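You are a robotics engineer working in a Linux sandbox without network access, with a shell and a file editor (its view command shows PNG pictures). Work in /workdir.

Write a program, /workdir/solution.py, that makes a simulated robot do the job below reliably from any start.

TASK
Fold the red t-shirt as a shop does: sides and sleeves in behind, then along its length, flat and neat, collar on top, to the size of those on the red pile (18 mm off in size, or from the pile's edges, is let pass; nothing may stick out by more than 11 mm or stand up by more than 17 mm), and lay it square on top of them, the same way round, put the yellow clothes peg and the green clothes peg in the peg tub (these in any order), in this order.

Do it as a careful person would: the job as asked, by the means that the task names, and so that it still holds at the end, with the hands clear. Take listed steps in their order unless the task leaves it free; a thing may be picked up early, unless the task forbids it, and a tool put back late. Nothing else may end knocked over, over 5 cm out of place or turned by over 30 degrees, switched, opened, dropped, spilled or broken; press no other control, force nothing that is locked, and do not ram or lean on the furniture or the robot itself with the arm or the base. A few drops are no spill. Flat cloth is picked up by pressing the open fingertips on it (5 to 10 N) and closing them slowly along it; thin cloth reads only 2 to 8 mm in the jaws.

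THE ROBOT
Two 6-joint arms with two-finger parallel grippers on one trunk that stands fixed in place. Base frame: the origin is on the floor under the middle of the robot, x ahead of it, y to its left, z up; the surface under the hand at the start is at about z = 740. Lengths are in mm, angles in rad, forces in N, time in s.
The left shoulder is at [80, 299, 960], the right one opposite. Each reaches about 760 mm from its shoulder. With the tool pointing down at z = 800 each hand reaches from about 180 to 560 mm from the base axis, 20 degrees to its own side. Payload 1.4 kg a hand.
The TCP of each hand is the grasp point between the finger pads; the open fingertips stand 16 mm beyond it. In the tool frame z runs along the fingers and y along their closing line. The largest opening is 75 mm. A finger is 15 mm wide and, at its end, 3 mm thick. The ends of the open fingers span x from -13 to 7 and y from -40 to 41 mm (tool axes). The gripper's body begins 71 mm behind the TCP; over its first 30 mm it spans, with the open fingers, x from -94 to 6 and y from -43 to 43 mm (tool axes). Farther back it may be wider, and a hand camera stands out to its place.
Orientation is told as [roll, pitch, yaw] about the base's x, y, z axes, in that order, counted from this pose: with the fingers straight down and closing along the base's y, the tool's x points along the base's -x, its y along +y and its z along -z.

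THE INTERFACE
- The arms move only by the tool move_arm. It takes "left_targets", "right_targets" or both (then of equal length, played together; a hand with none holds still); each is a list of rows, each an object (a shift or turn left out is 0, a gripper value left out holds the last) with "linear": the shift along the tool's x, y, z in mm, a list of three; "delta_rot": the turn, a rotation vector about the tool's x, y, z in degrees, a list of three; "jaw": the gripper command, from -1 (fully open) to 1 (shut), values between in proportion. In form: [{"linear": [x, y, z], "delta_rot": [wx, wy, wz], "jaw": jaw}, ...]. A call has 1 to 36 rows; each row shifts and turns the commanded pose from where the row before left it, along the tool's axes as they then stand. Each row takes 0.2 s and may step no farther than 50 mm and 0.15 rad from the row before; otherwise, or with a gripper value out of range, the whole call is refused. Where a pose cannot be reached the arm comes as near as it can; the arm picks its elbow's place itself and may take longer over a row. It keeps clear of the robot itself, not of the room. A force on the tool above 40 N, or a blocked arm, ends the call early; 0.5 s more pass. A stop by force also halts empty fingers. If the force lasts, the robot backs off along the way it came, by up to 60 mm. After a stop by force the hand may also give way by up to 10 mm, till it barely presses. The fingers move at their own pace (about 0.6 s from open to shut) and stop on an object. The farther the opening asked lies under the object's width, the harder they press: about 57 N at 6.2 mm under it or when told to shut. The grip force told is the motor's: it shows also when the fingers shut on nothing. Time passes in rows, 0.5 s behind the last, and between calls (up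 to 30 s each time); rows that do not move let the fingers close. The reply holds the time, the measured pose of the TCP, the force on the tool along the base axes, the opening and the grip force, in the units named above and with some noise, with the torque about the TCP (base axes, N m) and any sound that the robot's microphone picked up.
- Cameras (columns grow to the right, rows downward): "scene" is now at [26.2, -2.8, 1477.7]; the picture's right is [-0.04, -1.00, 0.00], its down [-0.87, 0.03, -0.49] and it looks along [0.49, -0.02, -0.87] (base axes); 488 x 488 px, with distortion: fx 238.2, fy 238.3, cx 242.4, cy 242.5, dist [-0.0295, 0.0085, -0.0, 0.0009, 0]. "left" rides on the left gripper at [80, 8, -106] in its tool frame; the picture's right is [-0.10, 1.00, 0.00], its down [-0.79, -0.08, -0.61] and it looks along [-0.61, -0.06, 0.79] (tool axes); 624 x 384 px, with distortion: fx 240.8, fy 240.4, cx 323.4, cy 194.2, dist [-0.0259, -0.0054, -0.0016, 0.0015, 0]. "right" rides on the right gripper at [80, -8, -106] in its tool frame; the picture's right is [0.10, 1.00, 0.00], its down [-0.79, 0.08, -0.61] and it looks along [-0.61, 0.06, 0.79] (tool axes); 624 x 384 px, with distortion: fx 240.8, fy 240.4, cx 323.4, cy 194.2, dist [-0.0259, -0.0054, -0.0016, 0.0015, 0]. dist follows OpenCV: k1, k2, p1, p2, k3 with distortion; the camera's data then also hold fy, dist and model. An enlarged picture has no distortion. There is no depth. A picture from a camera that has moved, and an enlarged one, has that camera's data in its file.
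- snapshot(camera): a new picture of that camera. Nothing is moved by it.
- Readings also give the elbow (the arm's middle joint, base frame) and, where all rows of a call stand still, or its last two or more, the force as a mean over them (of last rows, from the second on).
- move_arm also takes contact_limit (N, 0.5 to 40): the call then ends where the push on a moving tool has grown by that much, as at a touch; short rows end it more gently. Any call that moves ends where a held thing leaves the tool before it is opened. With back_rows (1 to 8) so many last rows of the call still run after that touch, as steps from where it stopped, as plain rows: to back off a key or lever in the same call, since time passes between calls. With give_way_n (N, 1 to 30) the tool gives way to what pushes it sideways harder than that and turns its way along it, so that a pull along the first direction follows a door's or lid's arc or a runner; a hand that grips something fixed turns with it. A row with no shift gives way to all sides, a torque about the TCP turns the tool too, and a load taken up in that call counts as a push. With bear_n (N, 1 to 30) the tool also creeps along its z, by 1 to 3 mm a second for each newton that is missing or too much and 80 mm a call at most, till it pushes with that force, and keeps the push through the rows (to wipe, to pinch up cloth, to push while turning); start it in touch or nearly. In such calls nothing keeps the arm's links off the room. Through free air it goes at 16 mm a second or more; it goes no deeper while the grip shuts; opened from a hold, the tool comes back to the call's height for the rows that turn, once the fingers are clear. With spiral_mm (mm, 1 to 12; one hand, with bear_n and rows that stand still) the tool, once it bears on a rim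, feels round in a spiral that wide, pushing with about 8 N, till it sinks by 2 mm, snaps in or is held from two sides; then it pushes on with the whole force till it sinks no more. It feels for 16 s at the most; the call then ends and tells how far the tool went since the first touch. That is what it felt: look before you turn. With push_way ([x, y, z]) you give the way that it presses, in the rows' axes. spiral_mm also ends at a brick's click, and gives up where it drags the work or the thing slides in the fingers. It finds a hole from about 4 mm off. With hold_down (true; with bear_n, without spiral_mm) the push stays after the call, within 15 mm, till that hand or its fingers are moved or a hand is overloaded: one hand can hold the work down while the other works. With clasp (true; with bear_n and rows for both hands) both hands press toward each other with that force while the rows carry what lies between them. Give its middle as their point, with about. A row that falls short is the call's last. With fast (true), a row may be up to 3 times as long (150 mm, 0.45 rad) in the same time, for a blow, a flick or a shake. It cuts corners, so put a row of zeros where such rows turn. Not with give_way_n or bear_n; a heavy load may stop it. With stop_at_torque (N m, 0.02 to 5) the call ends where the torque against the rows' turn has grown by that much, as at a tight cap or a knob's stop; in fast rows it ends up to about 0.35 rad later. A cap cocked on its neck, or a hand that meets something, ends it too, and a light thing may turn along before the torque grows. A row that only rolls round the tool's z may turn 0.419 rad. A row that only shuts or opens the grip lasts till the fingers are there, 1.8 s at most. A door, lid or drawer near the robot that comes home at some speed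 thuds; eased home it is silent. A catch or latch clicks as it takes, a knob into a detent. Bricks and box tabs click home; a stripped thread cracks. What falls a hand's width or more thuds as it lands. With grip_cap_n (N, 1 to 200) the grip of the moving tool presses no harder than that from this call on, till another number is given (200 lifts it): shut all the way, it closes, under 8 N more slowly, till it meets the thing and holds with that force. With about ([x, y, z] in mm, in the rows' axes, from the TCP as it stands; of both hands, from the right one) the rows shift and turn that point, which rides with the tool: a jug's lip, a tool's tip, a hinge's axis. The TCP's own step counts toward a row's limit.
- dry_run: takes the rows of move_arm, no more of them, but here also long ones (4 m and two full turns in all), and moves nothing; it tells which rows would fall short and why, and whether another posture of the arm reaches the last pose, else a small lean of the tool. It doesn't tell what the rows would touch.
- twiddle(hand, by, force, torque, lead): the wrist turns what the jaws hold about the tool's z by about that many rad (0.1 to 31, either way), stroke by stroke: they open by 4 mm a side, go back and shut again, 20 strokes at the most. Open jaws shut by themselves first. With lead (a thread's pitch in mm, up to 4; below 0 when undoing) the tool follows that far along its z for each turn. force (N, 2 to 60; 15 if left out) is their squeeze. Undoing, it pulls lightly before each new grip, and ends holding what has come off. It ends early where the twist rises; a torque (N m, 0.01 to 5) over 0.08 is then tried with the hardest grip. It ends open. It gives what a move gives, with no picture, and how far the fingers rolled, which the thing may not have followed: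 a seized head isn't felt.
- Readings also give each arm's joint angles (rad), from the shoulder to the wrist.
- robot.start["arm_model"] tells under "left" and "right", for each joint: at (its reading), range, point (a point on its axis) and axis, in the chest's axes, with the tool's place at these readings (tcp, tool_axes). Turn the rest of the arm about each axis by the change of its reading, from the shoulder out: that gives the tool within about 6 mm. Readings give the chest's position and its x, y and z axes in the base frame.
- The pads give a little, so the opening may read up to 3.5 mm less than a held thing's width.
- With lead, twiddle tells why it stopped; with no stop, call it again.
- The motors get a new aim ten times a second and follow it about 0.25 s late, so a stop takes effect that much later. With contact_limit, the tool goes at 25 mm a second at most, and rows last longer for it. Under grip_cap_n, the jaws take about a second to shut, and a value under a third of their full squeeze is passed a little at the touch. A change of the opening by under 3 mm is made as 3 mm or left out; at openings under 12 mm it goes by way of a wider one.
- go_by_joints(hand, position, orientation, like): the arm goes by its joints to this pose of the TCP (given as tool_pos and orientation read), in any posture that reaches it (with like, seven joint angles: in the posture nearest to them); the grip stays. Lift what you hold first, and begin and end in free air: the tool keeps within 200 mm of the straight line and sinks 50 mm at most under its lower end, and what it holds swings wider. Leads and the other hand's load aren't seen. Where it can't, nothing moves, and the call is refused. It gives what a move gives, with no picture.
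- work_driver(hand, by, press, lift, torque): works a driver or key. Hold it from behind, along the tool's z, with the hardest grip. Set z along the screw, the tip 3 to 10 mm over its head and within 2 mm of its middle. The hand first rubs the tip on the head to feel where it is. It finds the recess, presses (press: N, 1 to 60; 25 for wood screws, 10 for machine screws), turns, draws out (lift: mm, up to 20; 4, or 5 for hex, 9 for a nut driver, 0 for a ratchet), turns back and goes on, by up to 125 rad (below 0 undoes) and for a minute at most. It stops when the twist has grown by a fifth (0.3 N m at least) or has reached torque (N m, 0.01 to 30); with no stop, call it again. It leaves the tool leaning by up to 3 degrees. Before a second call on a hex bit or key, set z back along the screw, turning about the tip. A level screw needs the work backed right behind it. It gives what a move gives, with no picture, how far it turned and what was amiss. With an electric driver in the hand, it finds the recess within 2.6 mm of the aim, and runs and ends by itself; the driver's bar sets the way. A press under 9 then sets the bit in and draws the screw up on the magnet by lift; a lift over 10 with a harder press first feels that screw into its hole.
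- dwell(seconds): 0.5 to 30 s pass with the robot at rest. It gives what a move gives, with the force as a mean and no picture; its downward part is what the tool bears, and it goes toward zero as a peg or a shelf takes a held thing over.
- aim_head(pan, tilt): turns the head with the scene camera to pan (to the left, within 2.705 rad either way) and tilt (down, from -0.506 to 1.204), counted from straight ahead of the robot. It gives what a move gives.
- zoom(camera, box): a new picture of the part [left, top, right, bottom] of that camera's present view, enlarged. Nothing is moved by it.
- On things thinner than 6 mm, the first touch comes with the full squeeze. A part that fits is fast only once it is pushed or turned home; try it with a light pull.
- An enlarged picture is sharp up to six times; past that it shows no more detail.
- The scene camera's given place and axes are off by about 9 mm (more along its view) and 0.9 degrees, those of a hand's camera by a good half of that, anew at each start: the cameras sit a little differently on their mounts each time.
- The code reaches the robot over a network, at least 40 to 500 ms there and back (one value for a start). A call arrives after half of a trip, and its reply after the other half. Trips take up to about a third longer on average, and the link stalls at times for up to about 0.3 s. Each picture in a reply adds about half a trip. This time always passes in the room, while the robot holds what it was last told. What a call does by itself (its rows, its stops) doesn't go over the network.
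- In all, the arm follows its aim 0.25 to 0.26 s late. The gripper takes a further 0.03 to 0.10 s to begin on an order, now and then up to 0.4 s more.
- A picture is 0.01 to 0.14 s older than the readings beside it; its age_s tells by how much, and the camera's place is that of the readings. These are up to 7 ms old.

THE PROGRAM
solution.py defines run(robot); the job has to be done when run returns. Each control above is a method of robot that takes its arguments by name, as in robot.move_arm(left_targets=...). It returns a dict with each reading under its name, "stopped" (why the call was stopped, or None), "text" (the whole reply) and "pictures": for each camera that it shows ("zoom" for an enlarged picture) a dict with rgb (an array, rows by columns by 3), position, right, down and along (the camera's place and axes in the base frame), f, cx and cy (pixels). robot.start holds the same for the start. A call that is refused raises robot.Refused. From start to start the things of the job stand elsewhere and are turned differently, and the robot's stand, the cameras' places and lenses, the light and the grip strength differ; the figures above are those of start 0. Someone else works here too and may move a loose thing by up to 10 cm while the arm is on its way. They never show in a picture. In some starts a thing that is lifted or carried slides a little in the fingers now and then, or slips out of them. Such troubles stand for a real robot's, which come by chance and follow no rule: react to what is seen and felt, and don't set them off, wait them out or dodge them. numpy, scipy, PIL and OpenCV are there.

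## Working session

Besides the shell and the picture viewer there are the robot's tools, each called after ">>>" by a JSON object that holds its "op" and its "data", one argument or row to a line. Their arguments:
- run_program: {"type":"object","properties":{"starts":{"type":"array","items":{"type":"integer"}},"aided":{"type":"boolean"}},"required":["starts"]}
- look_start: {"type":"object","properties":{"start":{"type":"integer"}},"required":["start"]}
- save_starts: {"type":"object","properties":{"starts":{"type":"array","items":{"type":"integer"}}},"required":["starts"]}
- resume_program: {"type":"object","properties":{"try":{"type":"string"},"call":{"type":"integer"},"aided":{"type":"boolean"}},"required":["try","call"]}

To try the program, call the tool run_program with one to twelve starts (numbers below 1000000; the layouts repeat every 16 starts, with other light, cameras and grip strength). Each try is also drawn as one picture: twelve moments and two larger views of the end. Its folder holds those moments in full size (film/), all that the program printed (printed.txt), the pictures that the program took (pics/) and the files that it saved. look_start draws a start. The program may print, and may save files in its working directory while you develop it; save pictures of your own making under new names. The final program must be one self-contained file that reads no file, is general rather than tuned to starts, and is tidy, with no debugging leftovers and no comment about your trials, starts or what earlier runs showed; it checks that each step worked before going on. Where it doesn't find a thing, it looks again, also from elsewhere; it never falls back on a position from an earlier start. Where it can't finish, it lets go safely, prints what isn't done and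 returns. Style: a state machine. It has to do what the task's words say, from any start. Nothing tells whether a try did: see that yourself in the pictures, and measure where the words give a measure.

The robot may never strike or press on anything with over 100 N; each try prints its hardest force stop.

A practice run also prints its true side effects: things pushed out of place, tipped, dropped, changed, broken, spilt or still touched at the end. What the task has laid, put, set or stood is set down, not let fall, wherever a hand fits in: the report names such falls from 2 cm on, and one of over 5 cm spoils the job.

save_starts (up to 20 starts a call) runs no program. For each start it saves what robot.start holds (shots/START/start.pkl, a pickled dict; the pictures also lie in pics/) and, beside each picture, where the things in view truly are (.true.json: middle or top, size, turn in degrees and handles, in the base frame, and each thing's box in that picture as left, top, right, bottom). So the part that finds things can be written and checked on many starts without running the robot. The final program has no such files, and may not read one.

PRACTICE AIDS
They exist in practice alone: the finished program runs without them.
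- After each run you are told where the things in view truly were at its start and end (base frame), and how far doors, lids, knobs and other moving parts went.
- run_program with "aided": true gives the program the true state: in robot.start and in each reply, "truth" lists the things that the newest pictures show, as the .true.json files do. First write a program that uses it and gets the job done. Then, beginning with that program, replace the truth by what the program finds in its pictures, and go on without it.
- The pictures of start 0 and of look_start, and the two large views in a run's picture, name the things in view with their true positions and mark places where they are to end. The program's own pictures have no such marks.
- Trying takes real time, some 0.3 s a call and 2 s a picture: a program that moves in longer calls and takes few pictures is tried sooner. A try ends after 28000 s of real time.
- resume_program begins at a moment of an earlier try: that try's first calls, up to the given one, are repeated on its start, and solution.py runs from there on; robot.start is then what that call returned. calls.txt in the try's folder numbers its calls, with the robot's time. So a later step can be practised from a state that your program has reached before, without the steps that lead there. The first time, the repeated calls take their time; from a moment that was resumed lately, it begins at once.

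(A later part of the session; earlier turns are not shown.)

```bash
cd /workdir && cat dev/p1_core.py
```

```text
"""Folds the red t-shirt, lays it on the pile, then puts the two clothes pegs in the tub."""
from itertools import product

import cv2
import numpy as np
from scipy.optimize import least_squares
from scipy.spatial import cKDTree
from scipy.spatial.transform import Rotation

# Lengths are in mm, angles in rad, forces in N.
TABLE = 740.0
CLOTH = TABLE + 2.5
SIDES = ("left", "right")
UP = np.array([0.0, 0.0, 1.0])


class Trouble(Exception):
    """A step did not work."""


# ---------------------------------------------------------------- geometry

def unit(v):
    v = np.asarray(v, float)
    return v / np.linalg.norm(v)


def heading(angle):
    return np.array([np.cos(angle), np.sin(angle)])


def bearing(v):
    return float(np.arctan2(v[1], v[0]))


def wrap(angle):
    return (angle + np.pi) % (2 * np.pi) - np.pi


def at(xy, z):
    return np.array([xy[0], xy[1], z], float)


def skew(a):
    return np.array([[0, -a[2], a[1]], [a[2], 0, -a[0]], [-a[1], a[0], 0]], float)


def turn(vector):
    return cv2.Rodrigues(np.asarray(vector, float))[0]


def turn_vector(matrix):
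    return Rotation.from_matrix(matrix).as_rotvec()


def dot(a, b):
    return (a * b).sum(axis=-1)


def cross(a, b):
    return a[..., [1, 2, 0]] * b[..., [2, 0, 1]] - a[..., [2, 0, 1]] * b[..., [1, 2, 0]]


def attitude(yaw, pitch=0.0, lean=0.0):
    """Tool axes: the hand camera faces `yaw`; the fingers are tipped that way by `pitch`, and to its left by `lean`."""
    return turn([0, 0, yaw]) @ turn([lean, 0, 0]) @ turn([0, -pitch, 0]) @ np.diag([-1.0, 1.0, -1.0])


def blend(a, b, t):
    """The pose at fraction t of the way from pose a to pose b."""
    return a[0] + t * (b[0] - a[0]), a[1] @ turn(t * turn_vector(a[1].T @ b[1]))


def stride(a, b):
    return np.linalg.norm(b[0] - a[0]), np.linalg.norm(turn_vector(a[1].T @ b[1]))


class Frame:
    """A place and a direction on the table; u runs along the direction and v to its left."""

    def __init__(self, origin, angle):
        self.origin, self.angle = np.array(origin[:2], float), float(angle)
        self.axes = np.array([heading(angle), heading(angle + np.pi / 2)])

    def world(self, uv):
        return np.asarray(uv, float) @ self.axes + self.origin

    def local(self, xy):
        return (np.asarray(xy, float)[..., :2] - self.origin) @ self.axes.T


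# ---------------------------------------------------------------- arms

JOINTS = [0, 1, 3, 4, 5, 6]
FRICTION = np.radians([0.4, 0.3, 0.92, 0.95, 0.78, 0.74])
SHOULDER_FRICTION = np.radians([0, 0.12, 0, 0, 0, 0])
STIFFNESS = np.array([80.0, 80.0, 80.0, 10.0, 10.0, 10.0])
FLEX = np.array([0.06, 0.15, 0.55])
TIP = np.array([0.0, 0.0, 16.0])
OPEN = 75.0
PLATE = np.array([165.0, 838.0])
HAND_PARTS = np.array([[80, 0, -106, 23], [6, 62, -75, 8], [6, -62, -75, 8], [-94, 62, -75, 8], [-94, -62, -75, 8]])
SHOULDER_OUT, UPPER_ARM, FOREARM, FOREARM_BENT, WRIST, HAND, HAND_BENT = 20.0, 264.0, 252.3, 0.2404, 74.0, 182.4, 44.0


class Arm:
    """One arm: its joints as read and as commanded, and how its true pose differs from the readings."""

    def __init__(self, side, start):
        model = start["arm_model"][side]
        chest = np.array(start["chest position"])
        self.side = side
        self.zero = np.array(model["at"])[JOINTS]
        self.points = np.array(model["point"])[JOINTS] + chest
        self.axes = np.array([unit(model["axis"][j]) for j in JOINTS])
        self.skews = [(skew(a), skew(a) @ skew(a)) for a in self.axes]
        self.limits = np.array(model["range"])[JOINTS] + [0.07, -0.07]
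        self.limits[2, 0] = FOREARM_BENT + 0.3
        self.tcp = np.array(model["tcp"]) + chest
        self.tool = Rotation.from_matrix(np.array(model["tool_axes"]).T).as_matrix()
        self.base = self.points[0, :2]
        self.offset, self.flex = np.zeros(6), FLEX.copy()
        picture = start["pictures"][side]
        self.eye = self.tool.T @ (picture["position"] - self.tcp)
        self.eye_axes = self.tool.T @ camera_axes(picture)
        self.read(start)
        self.rest()

    def read(self, reply):
        self.joints = np.array(reply[self.side + "_joint angles"])[JOINTS]
        self.width = reply[self.side + "_width"]
        self.force = np.array(reply[self.side + "_wrist_force"])

    def rest(self):
        """Takes the arm's present readings for what it was last told."""
        self.aim, self.command = self.joints, self.chain(self.joints)[:2]

    def chain(self, q):
        """TCP, tool axes, joint points and joint axes of the rigid arm."""
        spin, shift = np.eye(3), np.zeros(3)
        points, axes = np.empty((6, 3)), np.empty((6, 3))
        for j, angle in enumerate(q - self.zero):
            points[j], axes[j] = spin @ self.points[j] + shift, spin @ self.axes[j]
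            spin = spin @ (np.eye(3) + np.sin(angle) * self.skews[j][0] + (1 - np.cos(angle)) * self.skews[j][1])
            shift = points[j] - spin @ self.points[j]
        return spin @ self.tcp + shift, spin @ self.tool, points, axes

    def unchain(self, point, tools):
        """Elbow-up joint angles of the rigid arm that put the fingertips at a point, for each of some attitudes."""
        x, z, sign = tools[..., 0], tools[..., 2], self.axes[0, 2]
        wrist = point - HAND_BENT * x - HAND * z - at(self.base, self.points[1, 2])
        facing = np.arctan2(wrist[:, 1], wrist[:, 0])
        out = np.c_[np.cos(facing), np.sin(facing), np.zeros(len(x))]
        tilt = np.arctan2(dot(z, out), -z[:, 2])
        level = -np.cos(tilt)[:, None] * out - np.sin(tilt)[:, None] * UP
        far, high = dot(wrist, out) - SHOULDER_OUT - WRIST * np.sin(tilt), wrist[:, 2] + WRIST * np.cos(tilt)
        elbow = np.arccos(np.clip((far ** 2 + high ** 2 - UPPER_ARM ** 2 - FOREARM ** 2)
                                  / (2 * UPPER_ARM * FOREARM), -1, 1))
        shoulder = np.arctan2(far, high) - np.arctan2(FOREARM * np.sin(elbow), UPPER_ARM + FOREARM * np.cos(elbow))
        return np.c_[sign * facing, shoulder, elbow + FOREARM_BENT, np.pi - tilt - shoulder - elbow - FOREARM_BENT,
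                     np.pi / 2 - sign * np.arcsin(dot(z, cross(UP, out))),
                     sign * np.arctan2(dot(x, cross(z, level)), dot(x, level))]

    def weight(self, q):
        """Torque of the arm's own weight about the shoulder, elbow and wrist, in N m."""
        tcp, tool, points, axes = self.chain(q)
        centres = np.array([(points[1] + points[2]) / 2, (points[2] + points[3]) / 2, points[3], points[4],
                            tcp + tool @ [-35, 0, -100]])
        masses = np.array([1.2, 1.0, 0.45, 0.4, 0.8]) * 9.81e-3
        return np.array([masses[j - 1:] @ cross(centres[j - 1:] - points[j], -UP) @ axes[j] for j in (1, 2, 3)])

    def bend(self, q):
        """True joint angles less the read ones."""
        return self.offset + np.radians(np.r_[0, self.flex * self.weight(q), 0, 0])

    def friction(self, q):
        """How far a turning joint trails its command."""
        return FRICTION + SHOULDER_FRICTION * abs(self.weight(q)[0])

    def give(self, q, force):
        """How far the soft joints must be commanded beyond q for the fingertips to press down with a force."""
        tcp, tool, points, axes = self.chain(q)
        return cross(axes, tcp + tool @ TIP - points) @ -UP * force / 1000 / STIFFNESS

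    def clears_plate(self, q):
        """Whether the hand's camera and body, commanded to q, stay off the robot's base plate."""
        tcp, tool = self.chain(q)[:2]
        gaps = (tcp + HAND_PARTS[:, :3] @ tool.T)[:, [0, 2]] - PLATE
        return bool((gaps.max(axis=1) > HAND_PARTS[:, 3]).all())

    def pose(self, q=None):
        """True pose of the point between the fingertips, at the present joint readings unless others are given."""
        q = self.joints if q is None else q
        tcp, tool = self.chain(q + self.bend(q))[:2]
        return tcp + tool @ TIP, tool

    def goal(self):
        return self.pose(self.aim)

    def outward(self, point):
        return bearing(point[:2] - self.base)

    def solve(self, pose, yield_by=0.0):
        """Joint readings that bring the fingertips to a pose, or None.

        The hand tips outward or inward as far as reaching the point needs, by yield_by at most.
        """
        point, tool = pose
        axis = at(heading(self.outward(point) - np.pi / 2), 0)
        tips = np.outer(np.arange(0, yield_by + 0.01, 0.015), [1, -1]).ravel()[1:]
        angles = self.unchain(point, Rotation.from_rotvec(tips[:, None] * axis).as_matrix() @ tool)
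        chosen = angles[0]
        for _ in range(2):
            readings = angles - self.bend(chosen)
            good = ((readings > self.limits[:, 0]) & (readings < self.limits[:, 1])).all(axis=1)
            good &= angles[:, 2] > self.limits[2, 0]
            if not good.any():
                return None
            chosen = readings[np.argmax(good)]
        return chosen

    def reach(self, pose, yield_by=0.0):
        q = self.solve(pose, yield_by)
        if q is None:
            raise Trouble(f"the {self.side} hand cannot reach {np.round(pose[0])}")
        return q


class Body:
    """Moves the arms along true poses, making up for the joints' friction."""

    def __init__(self, robot):
        self.robot = robot
        self.arms = {side: Arm(side, robot.start) for side in SIDES}

    def take(self, reply):
        for arm in self.arms.values():
            arm.read(reply)
        return reply

    def wait(self, seconds):
        return self.take(self.robot.dwell(seconds=seconds))

    def allows(self, goals):
        """Whether the hands can be at poses together without meeting each other or the robot."""
        targets = {}
        for side, goal in goals.items():
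            arm = self.arms[side]
            q = arm.solve(goal)
            if q is None:
                return False
            targets[side + "_targets"] = [step_row(arm.command, arm.chain(q)[:2])]
        return "fall short" not in self.robot.dry_run(**targets)["text"]

    def send(self, tracks, widths=None, **options):
        """Commands joint tracks of equal length as rows, with an opening for each row if given."""
        poses = {s: [self.arms[s].command] + [self.arms[s].chain(q)[:2] for q in tracks[s]] for s in tracks}
        rows, reached = {s: [] for s in tracks}, {s: [] for s in tracks}
        for i in range(len(next(iter(tracks.values())))):
            strides = [stride(poses[s][i], poses[s][i + 1]) for s in tracks]
            parts = int(max(max(length / 49, angle / 0.147) for length, angle in strides)) + 1
            for s in tracks:
                before = poses[s][i]
                for k in range(1, parts + 1):
                    after = blend(poses[s][i], poses[s][i + 1], k / parts)
                    row = step_row(before, after)
                    if widths and s in widths:
                        row["jaw"] = jaw(widths[s][i])
                    rows[s].append(row)
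                    reached[s].append(after)
                    before = after
        total = len(next(iter(rows.values())))
        for first in range(0, total, 36):
            targets = {s + "_targets": rows[s][first:first + 36] for s in tracks}
            verdict = self.robot.dry_run(**targets)["text"]
            if "fall short" in verdict:
                if first:
                    for s in tracks:
                        self.arms[s].aim = self.arms[s].joints
                raise Trouble(verdict)
            reply = self.take(self.robot.move_arm(**targets, **options))
            for s in tracks:
                self.arms[s].command = reached[s][min(first + 36, total) - 1]
            if reply["stopped"] or "out of reach" in reply["text"]:
                for s in tracks:
                    self.arms[s].rest()
                raise Trouble(reply["stopped"] or "a hand could not go all the way")
        return reply

    def run(self, tracks, widths=None, settle=True, **options):
        """Runs joint tracks, each joint commanded ahead by its friction for as long as it turns."""
        commands = {}
        for side, track in tracks.items():
            arm = self.arms[side]
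            steps = np.diff([arm.joints] + list(track), axis=0)
            commands[side] = [q + arm.friction(q) * np.clip(step / 0.003, -1, 1) for q, step in zip(track, steps)]
            commands[side] += [commands[side][-1], track[-1]] if settle else [track[-1]]
        reply = self.send(commands, {s: list(w) + [w[-1]] * 2 for s, w in (widths or {}).items()}, **options)
        for side, track in tracks.items():
            self.arms[side].aim = track[-1]
        return reply

    def follow(self, paths, widths=None, yield_by=1.8, **options):
        """Takes the fingertips through poses, one a row. Where a pose is out of reach, the attitude gives."""
        tracks = {s: [self.arms[s].reach(pose, yield_by) for pose in paths[s]] for s in paths}
        return self.run(tracks, widths, **options)

    def glide(self, goals, step=25.0, widths=None, **options):
        """Straight lines to poses."""
        starts = {side: self.arms[side].goal() for side in goals}
        strides = [stride(starts[side], goals[side]) for side in goals]
        count = int(max(max(length / step, angle / 0.09) for length, angle in strides)) + 1
        paths = {s: [blend(starts[s], goals[s], (i + 1) / count) for i in range(count)] for s in goals}
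        return self.follow(paths, {s: [w] * count for s, w in (widths or {}).items()}, **options)

    def travel(self, goals, widths=None, **options):
        """Goes through free air by the joints, arching where the hand would dip on the way."""
        ends, count = {}, 1
        for side, goal in goals.items():
            arm = self.arms[side]
            ends[side] = arm.reach(goal, 1.0)
            length, angle = stride(arm.goal(), goal)
            count = max(count, int(max(length / 38, angle / 0.11, np.abs(ends[side] - arm.aim).max() / 0.12)) + 1)
        tracks = {}
        for side, goal in goals.items():
            arm, tracks[side] = self.arms[side], []
            floor = min(arm.goal()[0][2], goal[0][2])
            for i in range(1, count + 1):
                q = arm.aim + (ends[side] - arm.aim) * i / count
                point, tool = arm.pose(q)
                raised = arm.solve((at(point, floor), tool), 1.0) if point[2] < floor - 3 else None
                tracks[side].append(q if raised is None else raised)
        return self.run(tracks, {s: [w] * count for s, w in (widths or {}).items()}, **options)

    def grip(self, widths, **options):
        """Sets the openings, row by row, and leaves the arms as they are."""
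        return self.take(self.robot.move_arm(
            **{s + "_targets": [{"jaw": jaw(w)} for w in widths[s]] for s in widths}, **options))


def step_row(before, after):
    return {"linear": (before[1].T @ (after[0] - before[0])).tolist(),
            "delta_rot": np.degrees(turn_vector(before[1].T @ after[1])).tolist()}
< truncated lines 344-389 >
...ype(np.float32)
        return cv2.remap(self.rgb, pixels[..., 0], pixels[..., 1], cv2.INTER_LINEAR)


def channels(rgb, blur=0.7):
    return cv2.split(cv2.GaussianBlur(rgb.astype(np.float32), (0, 0), blur))


def is_red(rgb):
    r, g, b = channels(rgb)
    return (g < 0.62 * r) & (b < 0.62 * r) & (b > 0.45 * g) & (r > 45)


def red_edges(rgb):
    """Pixels, to a fraction, where red meets something lighter."""
    r, g, _ = channels(rgb)
    level = g - 0.65 * r
    dark = cv2.dilate((r < 70).astype(np.uint8), np.ones((3, 3))) > 0
    found = []
    for down, right in ((1, 0), (0, 1)):
        a, b = level[:level.shape[0] - down, :level.shape[1] - right], level[down:, right:]
        rows, cols = np.nonzero((a * b < 0) & (np.abs(a - b) > 5) & ~dark[:a.shape[0], :a.shape[1]])
        t = a[rows, cols] / (a[rows, cols] - b[rows, cols])
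        found.append(np.c_[cols + t * right, rows + t * down])
    return np.vstack(found)


# ---------------------------------------------------------------- the shirt's pattern and calibration on it

# u runs from the hem to the collar, v from the middle to one side.
HALF_SHIRT = np.array([[0, 182], [295, 182], [281, 220], [379, 281], [388, 274.5], [429, 206], [457, 152],
                       [487, 73], [499, 57], [488, 35]], float)
SHIRT = np.vstack([HALF_SHIRT, [[483.5, 0]], HALF_SHIRT[::-1] * [1, -1]])
PRINT = np.array([[291, -42.5], [291, 42.5], [377, 42.5], [377, -42.5]])
FINGER_ENDS = np.array([[3.2, -38.6, 16.0], [3.2, 38.6, 16.0]])


class Outline:
    """Closed lines on the table, as close points with their normals."""

    def __init__(self, polygons, keep=None):
        points, normals = [], []
        for polygon in polygons:
            for a, b in zip(polygon, np.roll(polygon, -1, axis=0)):
                count = int(np.linalg.norm(b - a) / 1.5) + 1
                points.append(a + (b - a) * (np.arange(count)[:, None] + 0.5) / count)
                normals.append(np.tile(unit(b - a)[::-1] * [1, -1], (count, 1)))
        self.points, self.normals = np.vstack(points), np.vstack(normals)
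        if keep:
            kept = keep(*self.points.T)
            self.points, self.normals = self.points[kept], self.normals[kept]
        self.tree = cKDTree(self.points)


def register(view, outline, pivot, spread, scales, start=None):
    """The shift and the turn about a pivot that make a camera see the cloth's edges on an outline.

    Returns them (mm, degrees), the number of edge pixels that fit, and the information matrix.
    """
    pixels = red_edges(view.rgb)
    x = np.zeros(6) if start is None else np.array(start, float)
    if len(pixels) < 30:
        return x, 0, np.zeros((6, 6))
    sights = view.sights(pixels) @ view.axes.T
    prior = np.diag(np.repeat(spread, 3) ** -2.0)
    for scale in scales:
        spin = turn(np.radians(x[3:]))
        place, rays = pivot + spin @ (view.place - pivot) + x[:3], sights @ spin.T
        rays = rays[rays[:, 2] < -0.15]
        spots = place + rays * ((CLOTH - place[2]) / rays[:, 2])[:, None]
        gap, nearest = outline.tree.query(spots[:, :2])
        normals = outline.normals[nearest]
        planes = np.c_[normals, -(normals * rays[:, :2]).sum(axis=1) / rays[:, 2]]
        per_mm = view.focus[0] * rays[:, 2] / (CLOTH - place[2]) / np.linalg.norm(planes, axis=1)
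        errors = ((spots[:, :2] - outline.points[nearest]) * normals).sum(axis=1) * per_mm
        slopes = np.c_[planes, np.radians(cross(spots - pivot - x[:3], planes))] * per_mm[:, None]
        weights = (gap * per_mm < 5 * scale) / (scale ** 2 + errors ** 2) / 12
        information = (slopes.T * weights) @ slopes
        x = x - np.linalg.solve(information + prior, (slopes.T * weights) @ errors + prior @ x)
    return x, int((gap * per_mm < 1.5).sum()), information


COARSE = [25, 20, 16, 12, 10, 8, 6, 5, 4, 3, 2, 2, 1.5, 1, 1, 0.8, 0.8]


def finger_pixels(pictures, expected):
    """Where the two open fingertips show in a hand camera: the tops of what stays dark in all its pictures."""
    light = np.percentile([p["rgb"].max(axis=2) for p in pictures], 75, axis=0).astype(np.float32)
    found = []
    for u, v in np.round(expected).astype(int):
        patch = cv2.resize(light[v - 30:v + 45, u - 30:u + 30], None, fx=4, fy=4, interpolation=cv2.INTER_LINEAR)
        dark = patch < (np.percentile(patch, 4) + np.median(patch[:60])) / 2
        count, labels, stats, _ = cv2.connectedComponentsWithStats(dark.astype(np.uint8))
        if count < 2:
            return expected
        rows, cols = np.nonzero(labels == 1 + np.argmax(stats[1:, cv2.CC_STAT_AREA]))
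        top = rows < rows.min() + 8
        found.append([u - 30 + (cols[top].mean() - 1.5) / 4, v - 30 + (rows.min() - 2) / 4])
    return np.array(found)


class Eyes:
    """The cameras, and the calibration that puts them and the two arms in one frame."""

    def __init__(self, body):
        self.body, self.robot = body, body.robot
        self.shift, self.spin = np.zeros(3), np.eye(3)
        self.whole = None

    def scene_view(self, picture):
        axes = camera_axes(picture)
        return View(picture, picture["position"] + axes @ self.shift, axes @ self.spin)

    def aim(self, pan, tilt):
        self.body.take(self.robot.aim_head(pan=pan, tilt=tilt))
        return self.scene()

    def scene(self):
        self.whole = self.scene_view(self.robot.snapshot(camera="scene")["pictures"]["scene"])
        return self.whole

    def close_up(self, points, margin=30.0):
        """An enlarged scene picture of the part of the table that holds some points."""
        corners = [at(p + np.array(d) * margin, z) for p in np.asarray(points, float)[:, :2]
                   for d in ((1, 1), (1, -1), (-1, 1), (-1, -1)) for z in (TABLE, TABLE + 50)]
        pixels = self.whole.project(corners)
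        size = np.array(self.whole.rgb.shape[1::-1]) - 1
        half = min(max(np.ptp(pixels, axis=0).max() / 2, 42), size.min() / 2)
        middle = np.clip((pixels.min(axis=0) + pixels.max(axis=0)) / 2, half, size - half)
        box = [int(v) for v in np.r_[middle - half, middle + half]]
        return self.scene_view(self.robot.zoom(camera="scene", box=box)["pictures"]["zoom"])

    def hand_picture(self, side):
        return self.robot.snapshot(camera=side)["pictures"][side]

    def hand_view(self, side, picture=None, joints=None):
        arm = self.body.arms[side]
        tip, tool = arm.pose(joints)
        picture = self.hand_picture(side) if picture is None else picture
        return View(picture, tip + tool @ (arm.eye - TIP), tool @ arm.eye_axes)

    def fit_scene(self, view, shirt):
        """Corrects the scene camera so that it sees the flat shirt at a given place."""
        outline = Outline([shirt.world(SHIRT), shirt.world(PRINT)])
        x, fitting, _ = register(view, outline, view.place, (10.0, 1.0), COARSE)
        given = view.axes @ self.spin.T
        self.shift = self.shift + given.T @ x[:3]
        view.place, view.axes = view.place + x[:3], turn(np.radians(x[3:])) @ view.axes
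        self.spin = given.T @ view.axes
        return fitting

    def fit_mount(self, side, pictures):
        """Places a hand camera by where it sees its own open fingertips."""
        arm = self.body.arms[side]
        view = View(pictures[0], arm.eye, arm.eye_axes)
        rays = view.sights(finger_pixels(pictures, view.project(FINGER_ENDS))) @ arm.eye_axes.T
        depths = np.linalg.lstsq(np.c_[-rays[0], rays[1]], FINGER_ENDS[1] - FINGER_ENDS[0], rcond=None)[0]
        eye = FINGER_ENDS.mean(axis=0) - (rays * depths[:, None]).mean(axis=0)
        if np.linalg.norm(eye - arm.eye) < 32:
            arm.eye = eye

    def fit_arms(self, shots, shirt):
        """Fits the joints' errors and the shirt's place to hand pictures of the flat shirt.

        shots holds (side, joint readings, picture). Returns the shirt's place and each picture's misfit in mm.
        """
        arms, seen = self.body.arms, shirt
        mounts = {side: (arm.eye.copy(), arm.eye_axes.copy()) for side, arm in arms.items()}
        spread = np.r_[[1.0, 1.5, 1.5, 2.5, 2.5, 2.5], [0.06, 0.2, 0.5], [0.6] * 3]
        spread = np.r_[spread, spread, 15.0, 15.0, 1.0]
        x, scatter = np.zeros(27), np.diag([1.8] * 3 + [0.3] * 3) ** 2
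        for wide in (True, False, False):
            outline, equations = Outline([shirt.world(SHIRT), shirt.world(PRINT)]), []
            for side, joints, picture in shots:
                arm, view = arms[side], self.hand_view(side, picture, joints)
                tip, tool = arm.pose(joints)
                starts = [np.zeros(6)] + ([np.r_[0, 0, 0, 4 * d] for d in np.vstack([np.eye(3), -np.eye(3)])] * wide)
                fits = [register(view, outline, tip, (15.0, 4.0), COARSE[0 if wide else 4:], s) for s in starts]
                change, fitting, information = max(fits, key=lambda fit: fit[1])
                _, _, points, axes = arm.chain(joints + arm.bend(joints))
                by_joint = np.c_[np.radians(cross(axes, tip - points)), axes].T
                slopes, first = np.zeros((6, 27)), 12 * SIDES.index(side)
                slopes[:, first:first + 12] = np.c_[by_joint, by_joint[:, 1:4] * arm.weight(joints),
                                                    np.vstack([np.zeros((3, 3)), tool])]
                slopes[:2, 24:26] = -np.eye(2)
                slopes[:, 26] = -np.r_[np.radians(cross(UP, tip - at(shirt.origin, 0))), UP]
                noise = np.linalg.inv(information + 1e-4 * np.eye(6)) + scatter * (1 if fitting > 150 else 100)
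                equations.append((np.linalg.inv(np.linalg.cholesky(noise)), slopes, change + slopes @ x))
            trust = np.ones(len(equations))
            for _ in range(8):
                rows = np.vstack([t * w @ s for t, (w, s, _) in zip(trust, equations)] + [np.diag(1 / spread)])
                sides = np.concatenate([t * w @ c for t, (w, _, c) in zip(trust, equations)] + [np.zeros(27)])
                x = np.linalg.lstsq(rows, sides, rcond=None)[0]
                trust = np.array([(1 + np.sum((w @ (s @ x - c)) ** 2) / 12) ** -0.5 for w, s, c in equations])
            for side, values in zip(SIDES, x[:24].reshape(2, 12)):
                arm, spin = arms[side], turn(np.radians(values[9:]))
                arm.offset, arm.flex = np.radians(values[:6]), FLEX + values[6:9]
                arm.eye, arm.eye_axes = TIP + spin @ (mounts[side][0] - TIP), spin @ mounts[side][1]
            shirt = Frame(seen.origin + x[24:26], seen.angle + np.radians(x[26]))
        return shirt, np.array([np.linalg.norm((s @ x - c)[:3]) for _, s, c in equations])


def survey_poses(arm, shirt, corner, far_corner, count):
    """Varied poses over a part of the table from which the hand's camera sees much of the shirt's outline."""
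    chance = np.random.default_rng(7)
    marks = Outline([shirt.world(SHIRT), shirt.world(PRINT)]).points[::12]
    marks = np.c_[marks, np.full(len(marks), CLOTH)]
    poses = []
    for k in range(count):
        share = np.array([k * 0.618 % 1, (k + 0.5) / count])
        point = at(corner + share * np.subtract(far_corner, corner), TABLE + (280 if k % 4 == 2 else 100))
        options = []
        for _ in range(6):
            yaw = arm.outward(point) + chance.uniform(-1.3, 1.3)
            q = arm.solve((point, attitude(yaw, *chance.uniform(-0.2, 0.2, 2))), 0.75)
            if q is not None:
                tool = arm.pose(q)[1]
                local = (marks - point - tool @ (arm.eye - TIP)) @ tool @ arm.eye_axes
                flat = local[:, :2] / np.maximum(local[:, 2:], 1)
                seen = flat[(np.abs(flat[:, 0]) < 1.2) & (flat[:, 1] > -0.72) & (flat[:, 1] < -0.05)]
                if len(seen) > 8:
                    options.append((np.linalg.det(np.cov(seen.T)) * len(seen), (point, tool)))
        if options:
            poses.append(max(options, key=lambda option: option[0])[1])
    return sorted(poses, key=lambda pose: bearing(-pose[1][:2, 0]))


def fit_pattern(view, outline, guess, reach=80, turns=0.6):
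    """The frame, near a guess, in which the cloth's edges lie on a part of its outline; and the share of that seen."""
    cell, centre = 3.0, outline.points.mean(axis=0)
    half = int(np.linalg.norm(outline.points - centre, axis=1).max() / cell) + 6
    span = np.arange(-half - int(reach / cell), half + int(reach / cell) + 1) * cell
    plan = view.plan(Frame(guess.world(centre), 0), span, span, CLOTH)
    red = is_red(plan)
    signs = (red * 1.0 - (~red & (plan[..., 0] > 90))).astype(np.float32)
    best = (-np.inf, guess)
    for angle in guess.angle + np.arange(-turns, turns + 0.01, 0.04):
        weights = np.zeros((2 * half + 1,) * 2, np.float32)
        for gap in (-12, -8, -4, 4, 8, 12):
            cells = np.round(Frame((0, 0), angle).world(outline.points - centre + gap * outline.normals) / cell)
            weights[tuple(cells.astype(int).T + half)] = np.sign(gap)
        _, score, _, (col, row) = cv2.minMaxLoc(cv2.matchTemplate(signs, weights, cv2.TM_CCORR))
        middle = guess.world(centre) + span[[row + half, col + half]]
        best = max(best, (score / np.abs(weights).sum(), Frame(middle - Frame((0, 0), angle).world(centre), angle)),
                   key=lambda fit: fit[0])
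    frame, edges = best[1], view.onto(red_edges(view.rgb), CLOTH)
    if len(edges) < 30:
        return frame, 0.0
    tree, marks, normals = cKDTree(edges), outline.points[::3], outline.normals[::3]
    for scale in (4, 3, 3, 2, 2, 2):
        gap, nearest = tree.query(frame.world(marks))
        errors = dot(frame.local(edges[nearest]) - marks, normals)
        slopes = np.c_[normals, marks[:, 0] * normals[:, 1] - marks[:, 1] * normals[:, 0]]
        weighted = slopes.T / ((1.5 * scale) ** 2 + gap ** 2) * (gap < 5 * scale)
        change = np.linalg.solve(weighted @ slopes + 1e-6 * np.eye(3), weighted @ errors)
        frame = Frame(frame.world(change[:2]), frame.angle + change[2])
    return frame, float(np.mean(gap < 5))


def find_flat_shirt(view):
    """The place of the spread shirt (origin in the middle of the hem, u toward the collar), or None."""
    cell, reach = 6.0, 60
    xs, ys = np.arange(-100, 1100, cell), np.arange(-1000, 700, cell)
    red = is_red(view.plan(Frame((0, 0), 0), xs, ys, CLOTH)).astype(np.float32)
    best = (0.0, None)
    for angle in np.radians(np.arange(-180, 180, 4)):
        shape = np.zeros((2 * reach + 1,) * 2, np.float32)
        corners = Frame((0, 0), angle).world(SHIRT - [250, 0]) / cell + reach
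        cv2.fillPoly(shape, [np.round(corners[:, ::-1]).astype(np.int32)], 1.0)
        weights = 1.5 * shape - 0.5 * cv2.dilate(shape, np.ones((9, 9)))
        _, score, _, (col, row) = cv2.minMaxLoc(cv2.matchTemplate(red, weights, cv2.TM_CCORR))
        middle = np.array([xs[row + reach], ys[col + reach]])
        best = max(best, (score / shape.sum(), Frame(middle - 250 * heading(angle), angle)), key=lambda b: b[0])
    return best[1] if best[0] > 0.7 else None
```

```bash
cd /workdir && cat dev/p2_cloth.py dev/devlog.py
```

```text
# ---------------------------------------------------------------- seeing the cloth

def rectangle(length, width):
    return np.array([[1, 1], [1, -1], [-1, -1], [-1, 1]]) * [length / 2, width / 2]


def cloth_outline(view, z, pile):
    """Points round the largest red patch on the level z, leaving out the pile's corners' hull."""
    cell, origin = 1.5, np.array([120.0, -900.0])
    red = is_red(view.plan(Frame(origin, 0), np.arange(0, 750, cell), np.arange(0, 1300, cell), z)).astype(np.uint8)
    if pile is not None:
        hull = (view.onto(view.project(pile), z) - origin) / cell
        cv2.fillConvexPoly(red, cv2.convexHull(np.round(hull[:, ::-1]).astype(np.int32)), 0)
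    red = cv2.morphologyEx(red, cv2.MORPH_OPEN, np.ones((3, 3)))
    contours = cv2.findContours(cv2.morphologyEx(red, cv2.MORPH_CLOSE, np.ones((3, 3))), cv2.RETR_EXTERNAL,
                                cv2.CHAIN_APPROX_NONE)[0]
    if not contours:
        raise Trouble("the shirt is not in view")
    return max(contours, key=cv2.contourArea)[:, 0, ::-1] * cell + origin


def border(points, start, end, sign):
    """The straight line v = offset + slope * u along one side of an outline, between two values of u."""
    us = np.arange(start, end, 6.0)
    near = np.abs(points[:, 0] - us[:, None]) < 3
    seen = near.any(axis=1)
    if seen.sum() < 5:
        raise Trouble("an edge of the shirt is not in view")
    us, vs = us[seen], sign * np.where(near, sign * points[:, 1], -np.inf).max(axis=1)[seen]
    weights = np.ones(len(us))
    for _ in range(10):
        slope, offset = np.polyfit(us, vs, 1, w=weights)
        weights = (1 + ((vs - offset - slope * us) / 3) ** 2) ** -0.5
    return offset, slope


def furthest(points, direction):
    return points[np.argmax(points @ direction)]


# ---------------------------------------------------------------- handling the cloth

PINCH_OPENING, PINCH_FORCE = 32.0, 7.0


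def pinch_poses(arm, spots, yaw, pitch=0.0, z=CLOTH, skew=0.6):
    """Poses for a pinch that the arm's reach and the base plate allow, those nearest to a wanted one first.

    spots holds places on the table, the better ones first; each pose comes with the index of its place.
    """
    choices = np.array(list(product(range(len(spots)), np.arange(-skew, skew + 0.01, 0.1), np.arange(-0.5, 0.73, 0.05))))
    for index, turned, tipped in choices[np.argsort(np.sum(((choices - [0, 0, pitch]) / [3, 0.3, 0.35]) ** 2, axis=1))]:
        point, tool = at(spots[int(index)], z + 7 * abs(np.sin(tipped))), attitude(yaw + turned, tipped)
        q = arm.solve((point + 35 * UP, tool))
        q = q if q is None else arm.solve((point + at(6 * heading(arm.outward(point)), 0), tool))
        if q is not None:
            push = arm.give(q, 1.15 * PINCH_FORCE)
            if arm.clears_plate(q + push + arm.friction(q) * np.clip(push / 0.003, -1, 1)):
                log('pinch pose', arm.side, point, np.degrees([yaw + turned, tipped]), index)  # DEV
                yield int(index), (point, tool)


def pinch_pose(arm, xy, yaw, pitch=0.0, z=CLOTH, skew=0.6):
    for _, pose in pinch_poses(arm, [xy], yaw, pitch, z, skew):
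        return pose
    raise Trouble(f"the {arm.side} hand cannot reach {np.round(xy)}")


def pinch(body, poses, opening=PINCH_OPENING):
    """Presses the open fingertips on the cloth, closes them along it and lifts a little."""
    body.travel({s: (p + 35 * UP, tool) for s, (p, tool) in poses.items()}, {s: opening for s in poses})
    heights = [24, 14, 7, 2] + [0] * 11
    forces = PINCH_FORCE * np.r_[0, 0, 0, 0, 0.3, 0.6, np.linspace(0.85, 1.15, 9)]
    widths = np.r_[[opening] * 6, np.linspace(opening, 0, 7), 0, 0]
    tracks = {}
    for side, (point, tool) in poses.items():
        arm = body.arms[side]
        angles = [arm.reach((point + height * UP, tool), 0.1) for height in heights]
        tracks[side] = [q + arm.give(q, force) for q, force in zip(angles, forces)]
    body.run(tracks, {s: widths for s in poses}, settle=False)
    for s in poses: log('closed', s, body.arms[s].pose()[0] - poses[s][0], body.arms[s].width)  # DEV
    body.follow({s: [(p + height * UP, tool) for height in (0, 8, 16)] for s, (p, tool) in poses.items()})
    if any(body.arms[s].width < 1 for s in poses):
        raise Trouble("a pinch took no cloth")


def let_go(body, sides, opening=22.0):
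    """Opens the fingers and draws them back along themselves."""
    body.grip({s: [opening] for s in sides})
    paths = {}
    for side in sides:
        point, tool = body.arms[side].goal()
        paths[side] = [(point - tool[:, 2] * back + rise * UP, tool)
                       for back, rise in ((10, 0), (22, 2), (30, 15), (30, 45), (30, 75))]
    body.follow(paths)


def fractions(count):
    return np.arange(1, count + 1) / count


# ================================================================ DEV
import pickle, time
np.set_printoptions(precision=1, suppress=True, linewidth=200)
LOGF = open('log.txt', 'a')
def log(*a):
    print(*a, file=LOGF, flush=True)
class Spy:
    def __init__(self, robot):
        self._r = robot; self.start = robot.start; self.Refused = robot.Refused; self.n = 0; self.t = robot.start.get('time_s', 0); self.seen = {}; self.piles = []; self.note(robot.start.get('truth'))
    def note(self, truth):
        for t in truth or []:
            self.seen[t['name']] = t
            if 'folded' in t['name']: self.piles.append(t)
    def __getattr__(self, name):
        f = getattr(self._r, name)
        def g(**k):
            r = f(**k); self.n += 1
            if name == 'dry_run' and 'every row' in r['text']: return r
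            rows = max([len(v) for kk, v in k.items() if kk.endswith('targets')] + [0])
            opts = {kk: v for kk, v in k.items() if not kk.endswith('targets')}
            t = r.get('time_s', self.t); self.t = t
            self.note(r.get('truth'))
            extra = [l for l in r['text'].split('\n') if not l.startswith(('left_', 'right_', 'left joints', 'right joints', 'chest', 'head', 'time_s', 'truth'))]
            st = ''
            if 'left_width' in r and name in ('move_arm', 'dwell', 'go_by_joints'):
                st = ' '.join(f"{s[0]}:w{r[s+'_width']} F{r[s+'_wrist_force']}" for s in SIDES if s + '_targets' in k or name != 'move_arm')
            log(f"  #{self.n} t={t} {name} {rows or ''} {opts or ''} {st} {r['stopped'] or ''} {' | '.join(extra)[:300] if name not in ('snapshot','zoom') else ''}")
            self.last = r
            return r
        return g
def save_pic(name, rgb):
    cv2.imwrite(name + '.jpg', rgb[:, :, ::-1], [cv2.IMWRITE_JPEG_QUALITY, 93])
def layout_of(robot):
    H = [(197,-104),(188,-188),(248,-257),(234,-245),(234,-295),(264,-282),(184,-245),(200,-200),(234,-95),(194,-100),(184,-245),(234,-245),(284,-195),(234,-245),(192,-98),(256,-90)]
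    T = {t['name']: t for t in robot.start['truth']}
    C = np.array(T['red t-shirt']['own_corners'])[:2, :2].mean(0)
    c = [i for i, h in enumerate(H) if np.linalg.norm(C - h) < 3]
    if len(c) > 1:
        g = T['green clothes peg']['centre'][0]
        c = [{342: 3, 269: 11, 379: 13, 281: 6, 301: 10}[min((342, 269, 379, 281, 301), key=lambda v: abs(v - g))]]
    return c[0]
```

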